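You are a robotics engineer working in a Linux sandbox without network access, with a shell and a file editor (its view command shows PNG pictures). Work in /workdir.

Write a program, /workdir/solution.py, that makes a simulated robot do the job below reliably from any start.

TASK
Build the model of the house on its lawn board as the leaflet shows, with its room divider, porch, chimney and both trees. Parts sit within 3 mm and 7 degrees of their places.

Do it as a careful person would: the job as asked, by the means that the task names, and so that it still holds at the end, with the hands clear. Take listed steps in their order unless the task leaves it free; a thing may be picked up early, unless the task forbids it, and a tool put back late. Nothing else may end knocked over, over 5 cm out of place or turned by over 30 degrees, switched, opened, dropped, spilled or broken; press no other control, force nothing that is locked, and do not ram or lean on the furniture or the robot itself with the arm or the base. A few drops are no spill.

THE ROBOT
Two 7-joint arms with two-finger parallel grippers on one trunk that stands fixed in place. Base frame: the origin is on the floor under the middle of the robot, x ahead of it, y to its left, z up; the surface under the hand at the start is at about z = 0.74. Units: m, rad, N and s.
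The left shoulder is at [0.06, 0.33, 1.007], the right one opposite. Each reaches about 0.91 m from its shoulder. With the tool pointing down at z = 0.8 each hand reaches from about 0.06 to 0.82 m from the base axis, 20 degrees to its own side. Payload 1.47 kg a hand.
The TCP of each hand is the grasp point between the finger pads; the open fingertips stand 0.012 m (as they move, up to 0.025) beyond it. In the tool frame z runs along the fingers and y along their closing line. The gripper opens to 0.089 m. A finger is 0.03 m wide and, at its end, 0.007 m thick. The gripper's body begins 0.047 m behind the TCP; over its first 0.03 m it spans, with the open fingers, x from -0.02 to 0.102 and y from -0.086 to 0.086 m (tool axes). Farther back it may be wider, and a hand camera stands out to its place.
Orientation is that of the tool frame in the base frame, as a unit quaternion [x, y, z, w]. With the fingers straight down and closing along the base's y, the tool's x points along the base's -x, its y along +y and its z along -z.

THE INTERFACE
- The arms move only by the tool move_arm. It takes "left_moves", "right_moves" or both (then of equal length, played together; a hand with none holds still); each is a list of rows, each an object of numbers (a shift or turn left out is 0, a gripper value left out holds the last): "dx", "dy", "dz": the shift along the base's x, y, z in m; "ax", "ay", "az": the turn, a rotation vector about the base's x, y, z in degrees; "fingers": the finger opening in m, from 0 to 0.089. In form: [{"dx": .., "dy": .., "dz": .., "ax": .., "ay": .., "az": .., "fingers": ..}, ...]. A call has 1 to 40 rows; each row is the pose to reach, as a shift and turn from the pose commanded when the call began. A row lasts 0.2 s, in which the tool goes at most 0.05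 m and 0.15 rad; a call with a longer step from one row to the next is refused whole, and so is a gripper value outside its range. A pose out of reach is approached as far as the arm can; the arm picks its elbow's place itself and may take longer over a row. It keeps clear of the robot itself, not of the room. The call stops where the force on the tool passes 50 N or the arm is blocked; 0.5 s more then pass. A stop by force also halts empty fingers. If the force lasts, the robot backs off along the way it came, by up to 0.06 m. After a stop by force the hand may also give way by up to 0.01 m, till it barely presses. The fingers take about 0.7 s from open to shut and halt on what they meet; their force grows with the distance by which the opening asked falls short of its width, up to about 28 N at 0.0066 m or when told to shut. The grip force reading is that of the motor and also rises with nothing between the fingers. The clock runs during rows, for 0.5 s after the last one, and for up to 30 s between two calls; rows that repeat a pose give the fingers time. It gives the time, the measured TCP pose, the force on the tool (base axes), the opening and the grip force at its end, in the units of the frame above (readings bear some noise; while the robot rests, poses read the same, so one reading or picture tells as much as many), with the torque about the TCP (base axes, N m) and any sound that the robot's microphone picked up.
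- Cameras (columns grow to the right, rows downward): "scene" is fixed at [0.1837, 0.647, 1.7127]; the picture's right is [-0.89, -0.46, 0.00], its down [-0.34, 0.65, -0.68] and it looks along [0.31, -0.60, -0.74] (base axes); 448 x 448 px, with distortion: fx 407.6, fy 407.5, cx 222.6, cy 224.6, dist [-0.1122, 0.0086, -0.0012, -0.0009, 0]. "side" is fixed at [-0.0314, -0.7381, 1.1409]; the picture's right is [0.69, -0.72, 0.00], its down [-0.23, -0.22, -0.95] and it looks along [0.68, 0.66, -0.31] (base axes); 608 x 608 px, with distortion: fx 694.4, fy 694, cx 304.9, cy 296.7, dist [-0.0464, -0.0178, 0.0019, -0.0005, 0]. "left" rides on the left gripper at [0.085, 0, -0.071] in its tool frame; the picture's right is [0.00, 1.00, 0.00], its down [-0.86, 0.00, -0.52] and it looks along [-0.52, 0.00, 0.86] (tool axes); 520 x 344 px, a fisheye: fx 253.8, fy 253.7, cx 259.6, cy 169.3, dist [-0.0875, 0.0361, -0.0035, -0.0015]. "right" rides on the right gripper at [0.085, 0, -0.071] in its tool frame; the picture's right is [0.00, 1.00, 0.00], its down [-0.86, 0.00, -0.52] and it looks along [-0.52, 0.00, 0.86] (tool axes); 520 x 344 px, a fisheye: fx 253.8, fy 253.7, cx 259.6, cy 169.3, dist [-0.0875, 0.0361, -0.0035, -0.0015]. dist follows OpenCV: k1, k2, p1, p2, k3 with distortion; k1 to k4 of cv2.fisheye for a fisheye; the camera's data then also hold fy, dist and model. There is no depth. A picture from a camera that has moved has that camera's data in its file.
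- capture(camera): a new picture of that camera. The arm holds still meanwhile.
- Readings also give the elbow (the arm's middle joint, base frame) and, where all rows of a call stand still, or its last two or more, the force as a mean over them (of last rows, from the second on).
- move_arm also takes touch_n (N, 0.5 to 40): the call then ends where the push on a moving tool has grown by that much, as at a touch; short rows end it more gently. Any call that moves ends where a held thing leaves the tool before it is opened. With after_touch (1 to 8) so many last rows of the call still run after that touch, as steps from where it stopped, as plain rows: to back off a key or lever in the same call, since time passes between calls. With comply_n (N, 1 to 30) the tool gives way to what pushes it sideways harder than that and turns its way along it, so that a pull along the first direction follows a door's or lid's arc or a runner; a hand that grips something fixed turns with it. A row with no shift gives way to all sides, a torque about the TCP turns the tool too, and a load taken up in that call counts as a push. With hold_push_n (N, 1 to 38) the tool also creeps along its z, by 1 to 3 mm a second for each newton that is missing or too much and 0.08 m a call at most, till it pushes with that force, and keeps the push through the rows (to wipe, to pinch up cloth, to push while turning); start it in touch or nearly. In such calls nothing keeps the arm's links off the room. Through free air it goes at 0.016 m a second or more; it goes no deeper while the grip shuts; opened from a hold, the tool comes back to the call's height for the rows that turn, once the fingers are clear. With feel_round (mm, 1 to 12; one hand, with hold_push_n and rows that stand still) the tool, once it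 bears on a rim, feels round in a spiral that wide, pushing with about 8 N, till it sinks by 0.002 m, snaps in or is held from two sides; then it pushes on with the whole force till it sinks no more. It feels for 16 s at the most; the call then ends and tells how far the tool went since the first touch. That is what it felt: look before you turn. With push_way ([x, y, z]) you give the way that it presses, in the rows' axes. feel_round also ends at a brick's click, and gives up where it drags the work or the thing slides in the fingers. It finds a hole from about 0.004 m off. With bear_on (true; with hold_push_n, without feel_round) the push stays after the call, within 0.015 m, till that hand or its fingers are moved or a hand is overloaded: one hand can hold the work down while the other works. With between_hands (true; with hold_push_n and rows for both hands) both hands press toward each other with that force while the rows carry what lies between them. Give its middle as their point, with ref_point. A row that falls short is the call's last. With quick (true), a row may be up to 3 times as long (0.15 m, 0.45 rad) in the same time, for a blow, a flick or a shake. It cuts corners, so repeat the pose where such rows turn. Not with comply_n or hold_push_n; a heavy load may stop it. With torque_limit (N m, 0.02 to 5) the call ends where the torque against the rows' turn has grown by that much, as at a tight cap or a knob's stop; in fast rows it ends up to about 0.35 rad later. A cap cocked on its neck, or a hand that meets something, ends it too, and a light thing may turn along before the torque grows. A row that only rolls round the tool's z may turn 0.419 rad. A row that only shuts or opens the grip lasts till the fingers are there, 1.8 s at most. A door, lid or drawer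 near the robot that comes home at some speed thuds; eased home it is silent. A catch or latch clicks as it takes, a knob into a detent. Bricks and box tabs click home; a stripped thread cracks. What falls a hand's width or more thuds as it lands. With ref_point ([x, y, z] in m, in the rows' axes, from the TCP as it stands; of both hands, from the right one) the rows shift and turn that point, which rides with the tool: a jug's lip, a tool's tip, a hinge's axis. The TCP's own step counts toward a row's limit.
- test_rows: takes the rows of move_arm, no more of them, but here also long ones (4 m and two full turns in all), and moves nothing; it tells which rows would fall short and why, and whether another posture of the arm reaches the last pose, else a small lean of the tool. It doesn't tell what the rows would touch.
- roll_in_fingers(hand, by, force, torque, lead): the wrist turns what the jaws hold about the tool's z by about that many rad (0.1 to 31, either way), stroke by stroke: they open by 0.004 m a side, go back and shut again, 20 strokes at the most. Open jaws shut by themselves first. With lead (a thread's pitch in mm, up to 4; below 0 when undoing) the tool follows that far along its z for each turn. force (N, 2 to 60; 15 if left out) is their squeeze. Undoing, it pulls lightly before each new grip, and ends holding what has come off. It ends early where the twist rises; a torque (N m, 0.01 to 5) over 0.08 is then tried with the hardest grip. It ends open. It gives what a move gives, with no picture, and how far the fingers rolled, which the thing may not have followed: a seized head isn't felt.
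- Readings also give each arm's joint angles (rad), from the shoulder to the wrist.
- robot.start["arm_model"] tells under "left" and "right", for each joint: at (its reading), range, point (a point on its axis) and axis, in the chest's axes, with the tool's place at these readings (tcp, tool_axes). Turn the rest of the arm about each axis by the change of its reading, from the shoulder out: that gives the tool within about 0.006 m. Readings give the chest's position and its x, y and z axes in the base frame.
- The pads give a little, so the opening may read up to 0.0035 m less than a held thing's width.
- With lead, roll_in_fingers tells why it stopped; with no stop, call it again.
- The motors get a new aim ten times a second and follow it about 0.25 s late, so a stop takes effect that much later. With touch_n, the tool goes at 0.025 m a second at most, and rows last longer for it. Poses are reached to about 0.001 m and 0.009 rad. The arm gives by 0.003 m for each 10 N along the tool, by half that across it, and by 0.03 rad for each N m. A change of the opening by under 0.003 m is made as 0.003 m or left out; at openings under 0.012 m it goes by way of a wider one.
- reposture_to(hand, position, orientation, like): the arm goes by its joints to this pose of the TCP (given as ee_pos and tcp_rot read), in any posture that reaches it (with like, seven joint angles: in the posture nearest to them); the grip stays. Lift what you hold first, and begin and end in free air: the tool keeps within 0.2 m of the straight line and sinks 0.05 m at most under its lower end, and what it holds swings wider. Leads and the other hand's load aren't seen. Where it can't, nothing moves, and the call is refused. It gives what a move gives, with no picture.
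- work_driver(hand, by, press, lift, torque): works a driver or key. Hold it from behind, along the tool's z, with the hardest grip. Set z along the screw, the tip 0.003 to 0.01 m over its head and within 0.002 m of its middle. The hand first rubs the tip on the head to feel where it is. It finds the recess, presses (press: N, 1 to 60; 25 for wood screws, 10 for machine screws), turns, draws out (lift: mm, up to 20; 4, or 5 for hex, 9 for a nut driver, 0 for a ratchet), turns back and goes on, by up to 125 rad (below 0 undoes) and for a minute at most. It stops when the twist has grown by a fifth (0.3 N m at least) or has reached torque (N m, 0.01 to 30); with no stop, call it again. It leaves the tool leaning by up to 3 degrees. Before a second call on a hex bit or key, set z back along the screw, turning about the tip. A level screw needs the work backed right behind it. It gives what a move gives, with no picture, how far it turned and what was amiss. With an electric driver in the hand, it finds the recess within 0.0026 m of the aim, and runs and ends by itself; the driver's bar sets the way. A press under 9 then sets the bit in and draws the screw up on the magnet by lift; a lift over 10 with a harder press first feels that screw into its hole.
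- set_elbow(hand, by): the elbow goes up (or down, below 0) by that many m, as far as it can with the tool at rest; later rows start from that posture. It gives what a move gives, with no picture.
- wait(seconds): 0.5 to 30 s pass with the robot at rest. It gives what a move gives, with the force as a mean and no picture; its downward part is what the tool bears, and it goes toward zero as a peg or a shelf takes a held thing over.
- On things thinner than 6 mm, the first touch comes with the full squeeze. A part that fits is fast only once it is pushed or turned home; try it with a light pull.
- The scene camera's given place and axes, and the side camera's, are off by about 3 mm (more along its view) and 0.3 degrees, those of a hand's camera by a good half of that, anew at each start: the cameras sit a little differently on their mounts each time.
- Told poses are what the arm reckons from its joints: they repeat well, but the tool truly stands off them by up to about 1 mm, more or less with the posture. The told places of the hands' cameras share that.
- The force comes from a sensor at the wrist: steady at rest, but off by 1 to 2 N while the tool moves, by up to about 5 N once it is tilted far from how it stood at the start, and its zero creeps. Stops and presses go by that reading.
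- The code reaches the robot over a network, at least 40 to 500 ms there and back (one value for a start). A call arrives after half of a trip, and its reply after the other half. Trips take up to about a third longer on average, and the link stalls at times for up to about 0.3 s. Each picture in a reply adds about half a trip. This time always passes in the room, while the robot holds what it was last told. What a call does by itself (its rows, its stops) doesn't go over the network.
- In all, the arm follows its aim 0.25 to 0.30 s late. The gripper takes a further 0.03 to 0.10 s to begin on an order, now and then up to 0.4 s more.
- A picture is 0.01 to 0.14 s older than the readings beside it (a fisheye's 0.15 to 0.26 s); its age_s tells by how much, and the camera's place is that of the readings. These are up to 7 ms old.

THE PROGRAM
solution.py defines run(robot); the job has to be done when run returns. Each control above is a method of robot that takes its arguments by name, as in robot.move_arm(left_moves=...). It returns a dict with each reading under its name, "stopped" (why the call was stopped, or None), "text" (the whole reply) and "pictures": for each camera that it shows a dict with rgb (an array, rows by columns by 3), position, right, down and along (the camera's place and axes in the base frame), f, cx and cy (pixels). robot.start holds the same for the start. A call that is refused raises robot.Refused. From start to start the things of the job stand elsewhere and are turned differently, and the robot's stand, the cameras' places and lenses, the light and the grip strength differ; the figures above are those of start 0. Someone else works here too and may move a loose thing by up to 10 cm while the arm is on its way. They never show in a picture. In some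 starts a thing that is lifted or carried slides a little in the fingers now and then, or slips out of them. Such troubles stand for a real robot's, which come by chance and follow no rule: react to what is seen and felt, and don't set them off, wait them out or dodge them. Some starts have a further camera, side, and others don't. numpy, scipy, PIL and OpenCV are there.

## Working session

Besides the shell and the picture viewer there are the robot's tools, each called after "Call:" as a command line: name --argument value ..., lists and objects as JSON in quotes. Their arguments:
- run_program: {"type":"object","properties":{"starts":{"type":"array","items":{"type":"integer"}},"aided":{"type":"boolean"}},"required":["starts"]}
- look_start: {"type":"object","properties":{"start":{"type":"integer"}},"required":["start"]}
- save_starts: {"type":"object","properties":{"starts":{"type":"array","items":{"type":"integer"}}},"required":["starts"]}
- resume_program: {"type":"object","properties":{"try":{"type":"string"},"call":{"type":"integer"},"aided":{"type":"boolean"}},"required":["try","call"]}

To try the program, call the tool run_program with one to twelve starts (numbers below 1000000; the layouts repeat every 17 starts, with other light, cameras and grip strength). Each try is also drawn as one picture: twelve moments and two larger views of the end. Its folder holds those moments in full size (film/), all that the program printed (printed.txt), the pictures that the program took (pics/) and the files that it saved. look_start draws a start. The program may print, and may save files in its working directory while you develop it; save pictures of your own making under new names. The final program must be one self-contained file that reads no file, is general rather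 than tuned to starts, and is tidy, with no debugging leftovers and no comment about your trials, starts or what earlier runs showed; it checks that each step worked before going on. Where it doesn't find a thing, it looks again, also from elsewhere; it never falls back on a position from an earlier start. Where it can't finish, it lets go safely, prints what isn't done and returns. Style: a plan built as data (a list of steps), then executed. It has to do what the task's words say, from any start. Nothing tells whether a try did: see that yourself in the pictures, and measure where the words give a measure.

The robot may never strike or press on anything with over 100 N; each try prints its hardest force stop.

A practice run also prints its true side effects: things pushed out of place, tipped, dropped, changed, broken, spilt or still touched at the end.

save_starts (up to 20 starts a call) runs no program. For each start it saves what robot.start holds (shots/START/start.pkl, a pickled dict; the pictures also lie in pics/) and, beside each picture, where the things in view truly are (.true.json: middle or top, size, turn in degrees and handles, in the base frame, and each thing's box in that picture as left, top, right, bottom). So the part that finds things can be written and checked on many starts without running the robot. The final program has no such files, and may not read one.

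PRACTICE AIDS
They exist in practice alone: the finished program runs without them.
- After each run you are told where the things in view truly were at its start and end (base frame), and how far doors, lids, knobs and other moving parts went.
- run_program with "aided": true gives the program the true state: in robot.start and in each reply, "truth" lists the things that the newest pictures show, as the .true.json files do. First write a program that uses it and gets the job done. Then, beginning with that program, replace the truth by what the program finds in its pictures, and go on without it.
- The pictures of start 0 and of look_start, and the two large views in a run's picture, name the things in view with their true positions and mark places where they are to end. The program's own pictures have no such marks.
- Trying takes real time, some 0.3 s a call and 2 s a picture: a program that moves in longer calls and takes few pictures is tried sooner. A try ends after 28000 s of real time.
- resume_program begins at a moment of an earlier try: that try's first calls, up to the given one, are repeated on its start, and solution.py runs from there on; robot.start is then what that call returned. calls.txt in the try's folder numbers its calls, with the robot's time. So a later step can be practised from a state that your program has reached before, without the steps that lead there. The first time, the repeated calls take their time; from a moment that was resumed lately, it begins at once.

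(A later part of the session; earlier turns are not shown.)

View /workdir/view/a.png

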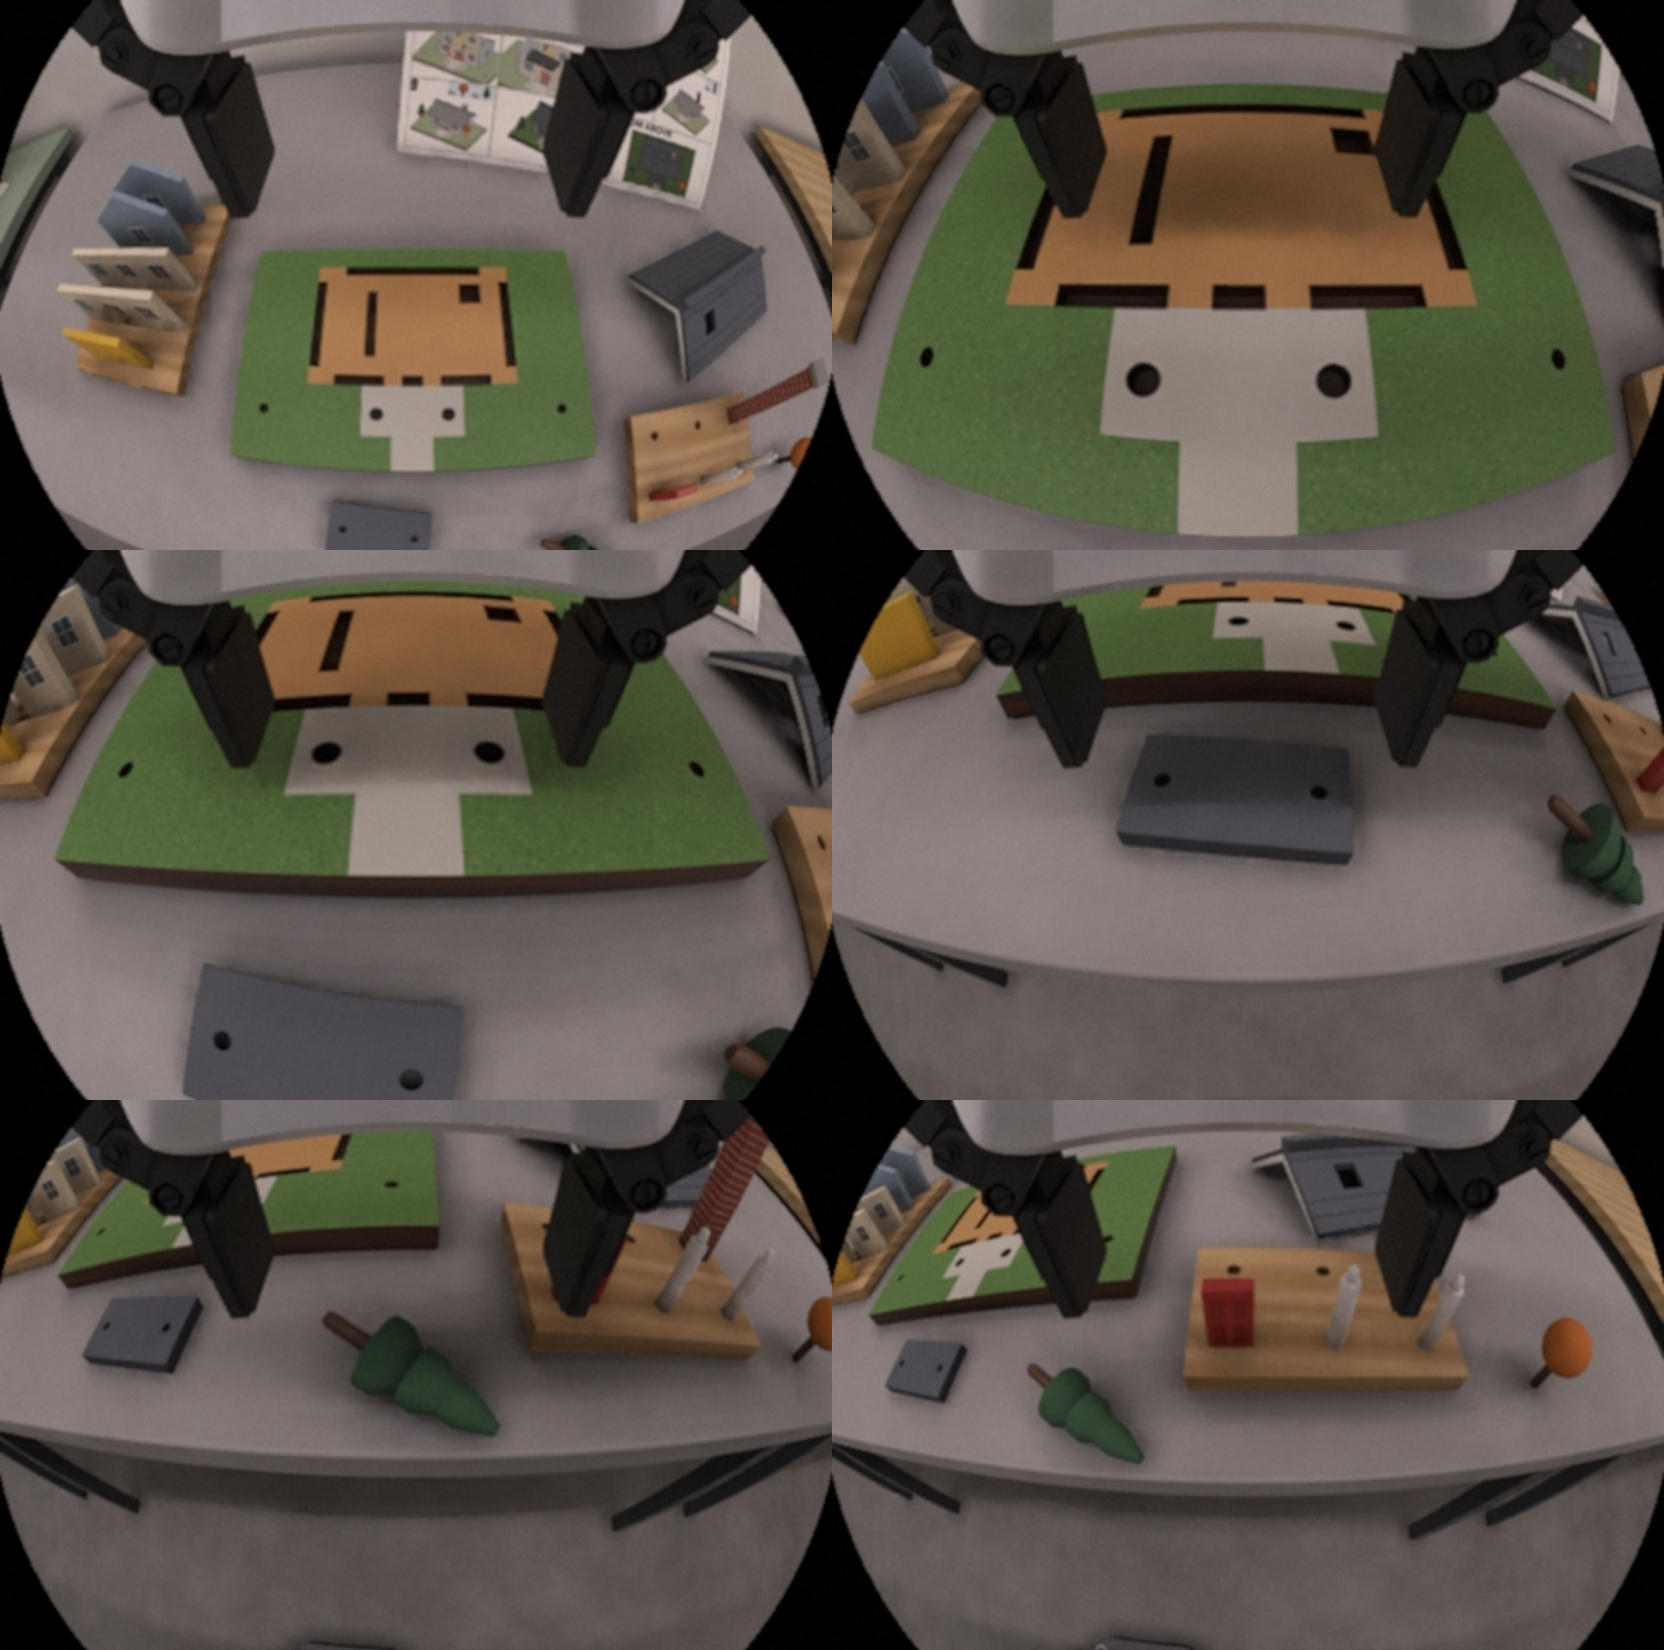

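View /workdir/view/b.png

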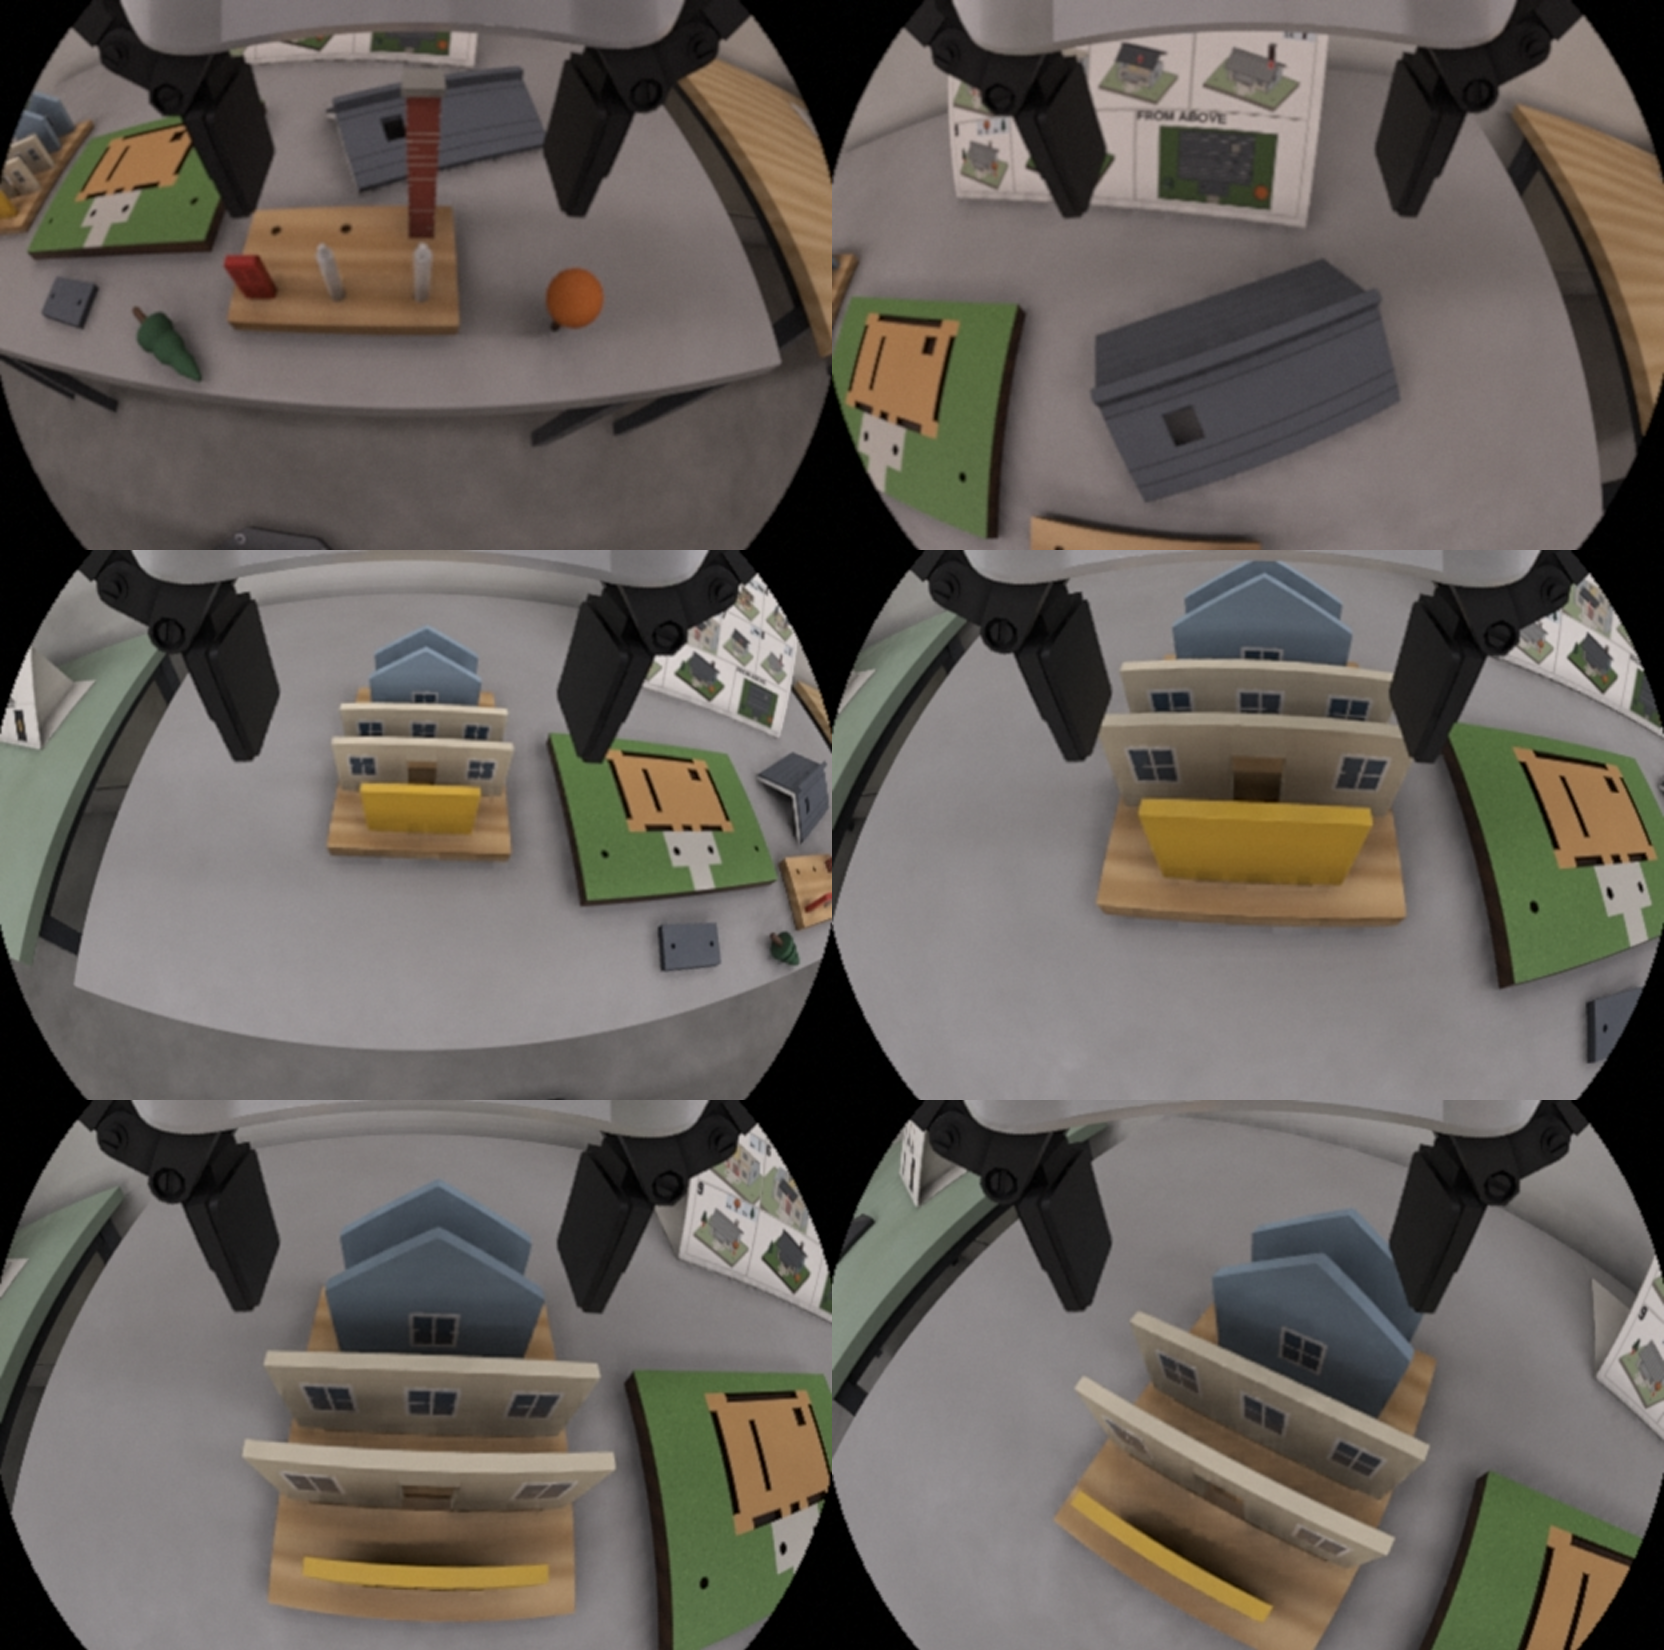

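```bash
cd /workdir; cat > dev/geo.py <<'E'
import numpy as np, cv2, pickle, json
def project(pic,P):
    P=np.asarray(P,float)
    R=np.array([pic['right'],pic['down'],pic['along']])
    c=(P-pic['position'])@R.T
    d=pic['dist']
    if pic['model']=='fisheye':
        r=np.hypot(c[...,0],c[...,1])+1e-12
        t=np.arctan2(r,c[...,2]);t2=t*t
        s=t*(1+t2*(d[0]+t2*(d[1]+t2*(d[2]+t2*d[3]))))/r
        x,y=c[...,0]*s,c[...,1]*s
    else:
        a,b=c[...,0]/c[...,2],c[...,1]/c[...,2];r2=a*a+b*b
        k=1+r2*(d[0]+r2*(d[1]+r2*d[4]))
        x=a*k+2*d[2]*a*b+d[3]*(r2+2*a*a);y=b*k+d[2]*(r2+2*b*b)+2*d[3]*a*b
    return np.stack([x*pic['f']+pic['cx'],y*pic['fy']+pic['cy']],-1)
def plane(pic,o,u,v,ur,vr,res,grid=None):
    """picture on the plane o+a*u+b*v; columns a, rows b (top = vr[1])"""
    a=np.arange(ur[0],ur[1],res)+res/2;b=np.arange(vr[1],vr[0],-res)-res/2
    P=np.asarray(o)+a[None,:,None]*np.asarray(u,float)+b[:,None,None]*np.asarray(v,float)
    m=project(pic,P).astype(np.float32)
    im=cv2.remap(pic['rgb'][...,::-1].copy(),m[...,0],m[...,1],cv2.INTER_CUBIC)
    if grid:
        for g in np.arange(np.ceil(ur[0]/grid)*grid,ur[1],grid):
            x=int(round((g-ur[0])/res));im[:,x:x+1]=im[:,x:x+1]*0.6+np.array([255,255,0])*0.4
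            cv2.putText(im,'%d'%round(g*1000),(x+2,12),0,0.4,(255,255,255),1)
        for g in np.arange(np.ceil(vr[0]/grid)*grid,vr[1],grid):
            y=int(round((vr[1]-g)/res));im[y:y+1]=im[y:y+1]*0.6+np.array([255,255,0])*0.4
            cv2.putText(im,'%d'%round(g*1000),(2,y-2),0,0.4,(255,255,255),1)
    return im
def load(f): return pickle.load(open(f,'rb'))['pic']
E
cat > dev/t1.py <<'E'
import sys;sys.path.insert(0,'dev')
from geo import *
R='runs/002_start0/'
ims=[plane(load(R+n+'.pkl'),[0.63,0,0.76],[0,-1,0],[1,0,0],(-0.16,0.16),(-0.11,0.11),0.00025,0.02) for n in ['board_top','board_near']]
cv2.imwrite('view/a.png',np.vstack(ims))
E
python3 dev/t1.py
```

```text
(no output)
```

View /workdir/view/a.png

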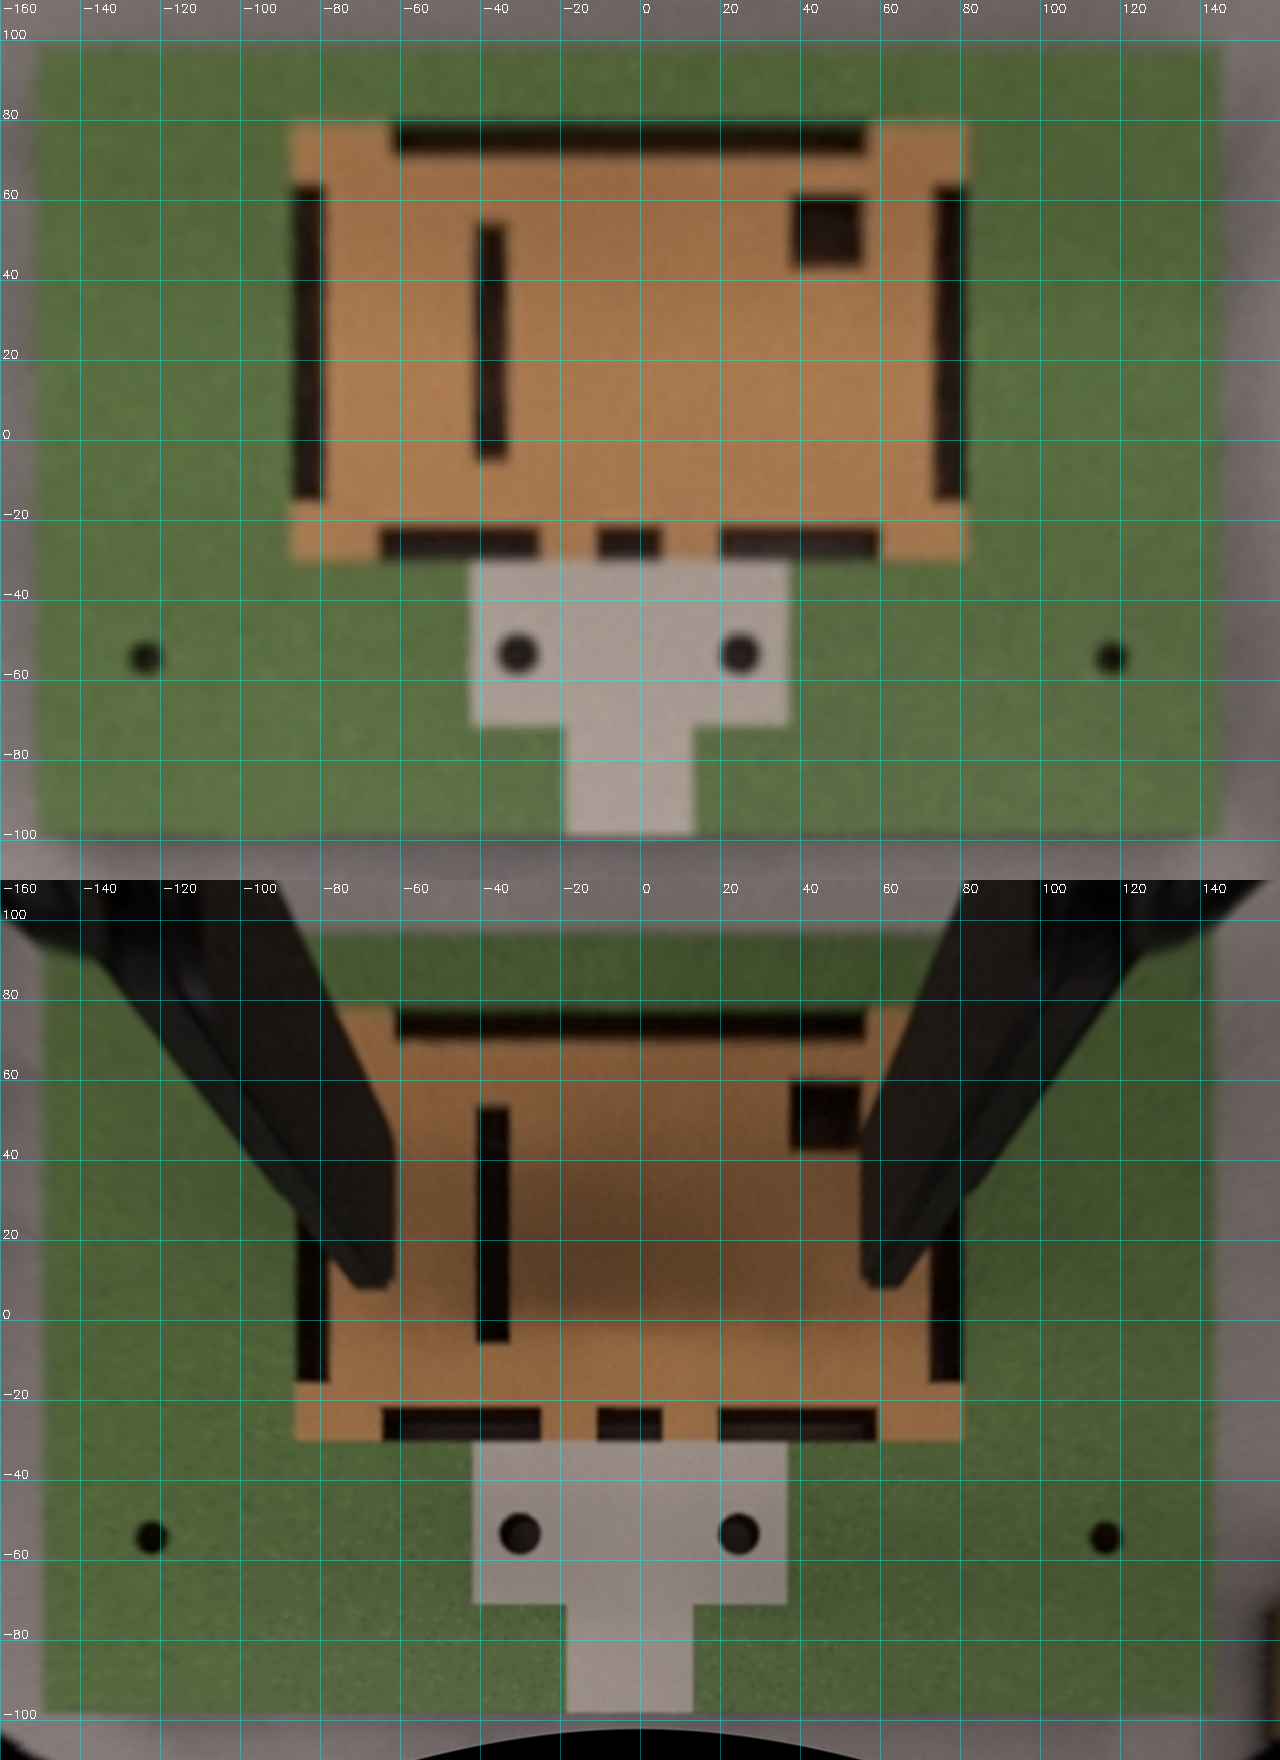

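```bash
cd /workdir; cat > dev/exlib.py <<'E'
import numpy as np, pickle, time, cv2
from scipy.spatial.transform import Rotation as Rot
np.set_printoptions(precision=4,suppress=True,linewidth=200)
DOWN=np.diag([-1.,1,-1])
def Rz(d): return Rot.from_euler('z',d,degrees=True).as_matrix()
def Ry(d): return Rot.from_euler('y',d,degrees=True).as_matrix()
def Rx(d): return Rot.from_euler('x',d,degrees=True).as_matrix()
class A:
    def __init__(s,robot):
        s.r=robot; s.last=robot.start; s.n=0; s.log=[]
        s.cmd={h:s.pose(h) for h in ('left','right')}
    def pose(s,h):
        return np.array(s.last[h+'_ee_pos']),Rot.from_quat(s.last[h+'_tcp_rot']).as_matrix()
    def rows(s,h,p,R=None,f=None,step=0.04,ast=0.13):
        p0,R0=s.cmd[h]
        d=np.array(p)-p0
        w=np.zeros(3) if R is None else Rot.from_matrix(R@R0.T).as_rotvec()
        n=int(max(1,np.ceil(np.linalg.norm(d)/step),np.ceil(np.linalg.norm(w)/ast)))
        rows=[]
        for i in range(1,n+1):
            a=i/n
            r=dict(zip(['dx','dy','dz','ax','ay','az'],map(float,list(d*a)+list(np.degrees(w*a)))))
            if f is not None: r['fingers']=f
            rows.append(r)
        return rows
    def go(s,h,p=None,R=None,f=None,step=0.04,hold=0,**k):
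        if p is None: p=s.cmd[h][0]
        if R is None: R=s.cmd[h][1]
        rows=s.rows(h,p,R,f,step)
        rows=rows+[rows[-1]]*hold
        s.last=s.r.move_arm(**{h+'_moves':rows[:40]},**k)
        q,Q=s.pose(h)
        extra=[l for l in s.last['text'].split('\n') if not l.startswith(('time_s','left_','right_','chest')) and 'joints allow' not in l]
        print('go',h,np.array(p),'err mm',np.round((q-p)*1000,1),'deg',np.round(Rot.from_matrix(Q@R.T).as_rotvec(degrees=True),2),'F',s.last[h+'_wrist_force'],'M',s.last[h+'_moment'],'w',s.last[h+'_grip_width'],s.last[h+'_grip_force'],s.last['stopped'],'t',s.last['time_s'],extra)
        s.cmd[h]=(np.array(p,float),R) if not (s.last['stopped'] or any('reach' in e for e in extra)) else (q,Q)
        return s.last
    def by(s,h,d,**k): return s.go(h,s.cmd[h][0]+np.array(d),**k)
    def snap(s,c,name):
        r=s.r.capture(camera=c)
        pickle.dump({'pic':r['pictures'][c],'last':{k:v for k,v in s.last.items() if k!='pictures'},'rep':{k:v for k,v in r.items() if k!='pictures'}},open(name+'.pkl','wb'))
        cv2.imwrite(name+'.png',r['pictures'][c]['rgb'][...,::-1])
        return r
    def truth(s,c='side',names=None):
        r=s.r.capture(camera=c)
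        for t in r.get('truth',[]):
            if names is None or any(n in t['name'] for n in names): print('   truth',t['name'],t['centre'],t['yaw'],t['tilt'],t['foot_top_z'])
E
cat > dev/ex2.py <<'E'
def run(robot):
    a=A(robot); h='right'
    a.go(h,[0.5,-0.1,1.0],DOWN,hold=1)
    print('small steps')
    for d in [0.0002]*5+[-0.0002]*5: a.by(h,[d,0,0])
    for d in [0.0002]*4+[-0.0002]*4: a.by(h,[0,d,0])
    for d in [0.1,0.2,0.3,0.4,0.5,0.4,0.3,0.2,0.1,0]: a.go(h,R=Rz(d)@DOWN)
    a.go(h,[0.63,0,0.9],DOWN)
    print('tip')
    for w in [0.089,0.08,0.06,0.04,0.02,0.008,0.0]:
        a.go(h,[0.63,0,0.795],DOWN,f=w,hold=3)
        a.go(h,[0.63,0,0.76],DOWN,step=0.002,touch_n=2)
        print('   at',a.last[h+'_ee_pos'])
        a.by(h,[0,0,0.01])
        a.snap(h,'tip%d'%round(w*1000))
    print('push board')
    a.go(h,[0.65,0,0.9]); a.go(h,[0.65,-0.17,0.85]); a.go(h,[0.65,-0.17,0.772],step=0.02)
    a.go(h,[0.65,-0.145,0.772],step=0.002,touch_n=12)
    a.by(h,[0,-0.01,0]); a.by(h,[0,0,0.2]); a.truth('side',['lawn'])
    a.go(h,[0.45,-0.3,1.05],f=0.089)
    h='left'
    a.go(h,[0.5,0.3,1.0],DOWN,f=0.0)
    a.go(h,[0.53,0.3,0.772])
    a.go(h,[0.565,0.3,0.772],step=0.002,touch_n=12)
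    a.by(h,[-0.01,0,0]); a.by(h,[0,0,0.2]); a.snap(h,'rack'); a.truth('side')
E
cat dev/exlib.py dev/ex2.py > solution.py
```

```text
(no output)
```

Call:
run_program --starts '[0]' --aided true

```text
start 0: the program ran to its end; ended at 95 s after 73 calls; force stops 0; side effects: none; picture: runs/003_start0/film.png
truly, at the start (base frame, m): room divider middle [0.603, 0.296, 0.784], turned -92.0 degrees; doorway wall middle [0.647, 0.295, 0.788], turned -92.0 degrees; window wall middle [0.691, 0.293, 0.788], turned -92.0 degrees; gable wall middle [0.735, 0.291, 0.806], turned -92.0 degrees; gable wall middle [0.779, 0.289, 0.806], turned -92.0 degrees; model door middle [0.482, -0.214, 0.777], turned -90.0 degrees; porch column middle [0.482, -0.27, 0.782], turned -90.0 degrees; porch column middle [0.482, -0.326, 0.782], turned -90.0 degrees; model fir middle [0.441, -0.135, 0.755], turned -34.0 degrees; model maple middle [0.464, -0.421, 0.772], turned 47.0 degrees; model chimney middle [0.538, -0.326, 0.818], turned -90.0 degrees; porch canopy middle [0.476, 0.026, 0.745], turned -96.0 degrees; model roof middle [0.682, -0.34, 0.771], turned 111.0 degrees; small parts holder middle [0.51, -0.27, 0.749], turned -90.0 degrees; lawn board middle [0.63, 0.0, 0.75], turned -90.0 degrees
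truly, at the end (base frame, m): room divider middle [0.603, 0.296, 0.784], turned -92.0 degrees; doorway wall middle [0.647, 0.295, 0.788], turned -92.0 degrees; window wall middle [0.691, 0.293, 0.788], turned -92.0 degrees; gable wall middle [0.735, 0.291, 0.806], turned -92.0 degrees; gable wall middle [0.779, 0.289, 0.806], turned -92.0 degrees; model door middle [0.482, -0.214, 0.777], turned -90.0 degrees; porch column middle [0.482, -0.27, 0.782], turned -90.0 degrees; porch column middle [0.482, -0.326, 0.782], turned -90.0 degrees; model fir middle [0.441, -0.135, 0.755], turned -34.0 degrees; model maple middle [0.464, -0.421, 0.772], turned 47.0 degrees; model chimney middle [0.538, -0.326, 0.818], turned -90.0 degrees; porch canopy middle [0.476, 0.026, 0.745], turned -96.0 degrees; model roof middle [0.682, -0.34, 0.771], turned 111.0 degrees; wall holder middle [0.691, 0.293, 0.749], turned -92.0 degrees; small parts holder middle [0.51, -0.27, 0.749], turned -90.0 degrees; lawn board middle [0.63, 0.009, 0.75], turned -90.0 degrees
sked; the commanded pose now lies on the row's line, as far along as the tool got t 77.2 ["stopped in row 13 (right hand): the force on the tool changed by as much as was asked; the commanded pose now lies on the row's line, as far along as the tool got"]
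go right [ 0.6508 -0.1658  0.7718] err mm [-1.1  0.7 -0.4] deg [ 0.11 -0.    0.  ] F [-0.3, -0.2, 0.2] M [0.02, -0.05, 0.0] w 0.0 22.4 None t 78.1 []
go right [ 0.6508 -0.1658  0.9718] err mm [-1.3  0.5  0.7] deg [ 0.34 -0.12  0.  ] F [-0.5, -0.1, 0.2] M [0.0, -0.06, -0.01] w 0.0 22.7 None t 80.0 []
   truth lawn board [0.63, 0.009, 0.75] -90.0 0 [0.74, 0.76]
go right [ 0.45 -0.3   1.05] err mm [-0.7  0.2 -0.3] deg [ 0.46 -0.12  0.  ] F [-0.3, 0.0, 0.3] M [0.0, -0.03, 0.0] w 0.0887 0.0 None t 82.4 []
go left [0.5 0.3 1. ] err mm [-0.6  1.4 -0.2] deg [0.23 0.11 0.34] F [0.4, -0.1, -0.4] M [0.01, 0.06, 0.0] w 0.0 22.9 None t 85.1 []
go left [0.53  0.3   0.772] err mm [-0.6  1.2  0.8] deg [0.11 0.23 0.11] F [0.1, 0.4, 0.2] M [-0.05, 0.02, -0.01] w 0.0 22.4 None t 87.1 []
go left [0.565 0.3   0.772] err mm [-0.2  0.6  0.1] deg [0.11 0.11 0.11] F [0.0, 0.2, 0.0] M [-0.04, 0.0, 0.0] w 0.0 22.7 None t 91.4 []
go left [0.555 0.3   0.772] err mm [-0.7  0.6 -0.2] deg [0.11 0.   0.11] F [0.0, 0.1, 0.0] M [-0.02, 0.01, 0.0] w 0.0 22.5 None t 92.4 []
go left [0.555 0.3   0.972] err mm [-0.3  0.1  0.5] deg [ 0.23 -0.11  0.11] F [0.1, 0.0, -0.2] M [-0.02, 0.0, 0.0] w 0.0 22.9 None t 94.1 []
   truth room divider [0.603, 0.296, 0.784] -92.0 0 [0.75, 0.818]
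   truth doorway wall [0.647, 0.295, 0.788] -92.0 0 [0.75, 0.825]
   truth window wall [0.691, 0.293, 0.788] -92.0 0 [0.75, 0.825]
   truth gable wall [0.735, 0.291, 0.806] -92.0 0 [0.75, 0.861]
   truth gable wall [0.779, 0.289, 0.806] -92.0 0 [0.75, 0.861]
   truth model door [0.482, -0.214, 0.777] -90.0 0 [0.75, 0.803]
   truth porch column [0.482, -0.27, 0.782] -90.0 0 [0.75, 0.814]
   truth porch column [0.482, -0.326, 0.782] -90.0 0 [0.75, 0.814]
   truth model fir [0.441, -0.135, 0.755] -34.0 101 [0.728, 0.782]
   truth model maple [0.464, -0.421, 0.772] 47.0 0 [0.74, 0.803]
   truth model chimney [0.538, -0.326, 0.818] -90.0 0 [0.75, 0.886]
   truth porch canopy [0.476, 0.026, 0.745] -96.0 0 [0.74, 0.75]
   truth model roof [0.682, -0.34, 0.771] 111.0 0 [0.74, 0.803]
   truth wall holder [0.691, 0.293, 0.749] -92.0 0 [0.74, 0.758]
   truth small parts holder [0.51, -0.27, 0.749] -90.0 0 [0.74, 0.758]
   truth lawn board [0.63, 0.009, 0.75] -90.0 0 [0.74, 0.76]
```

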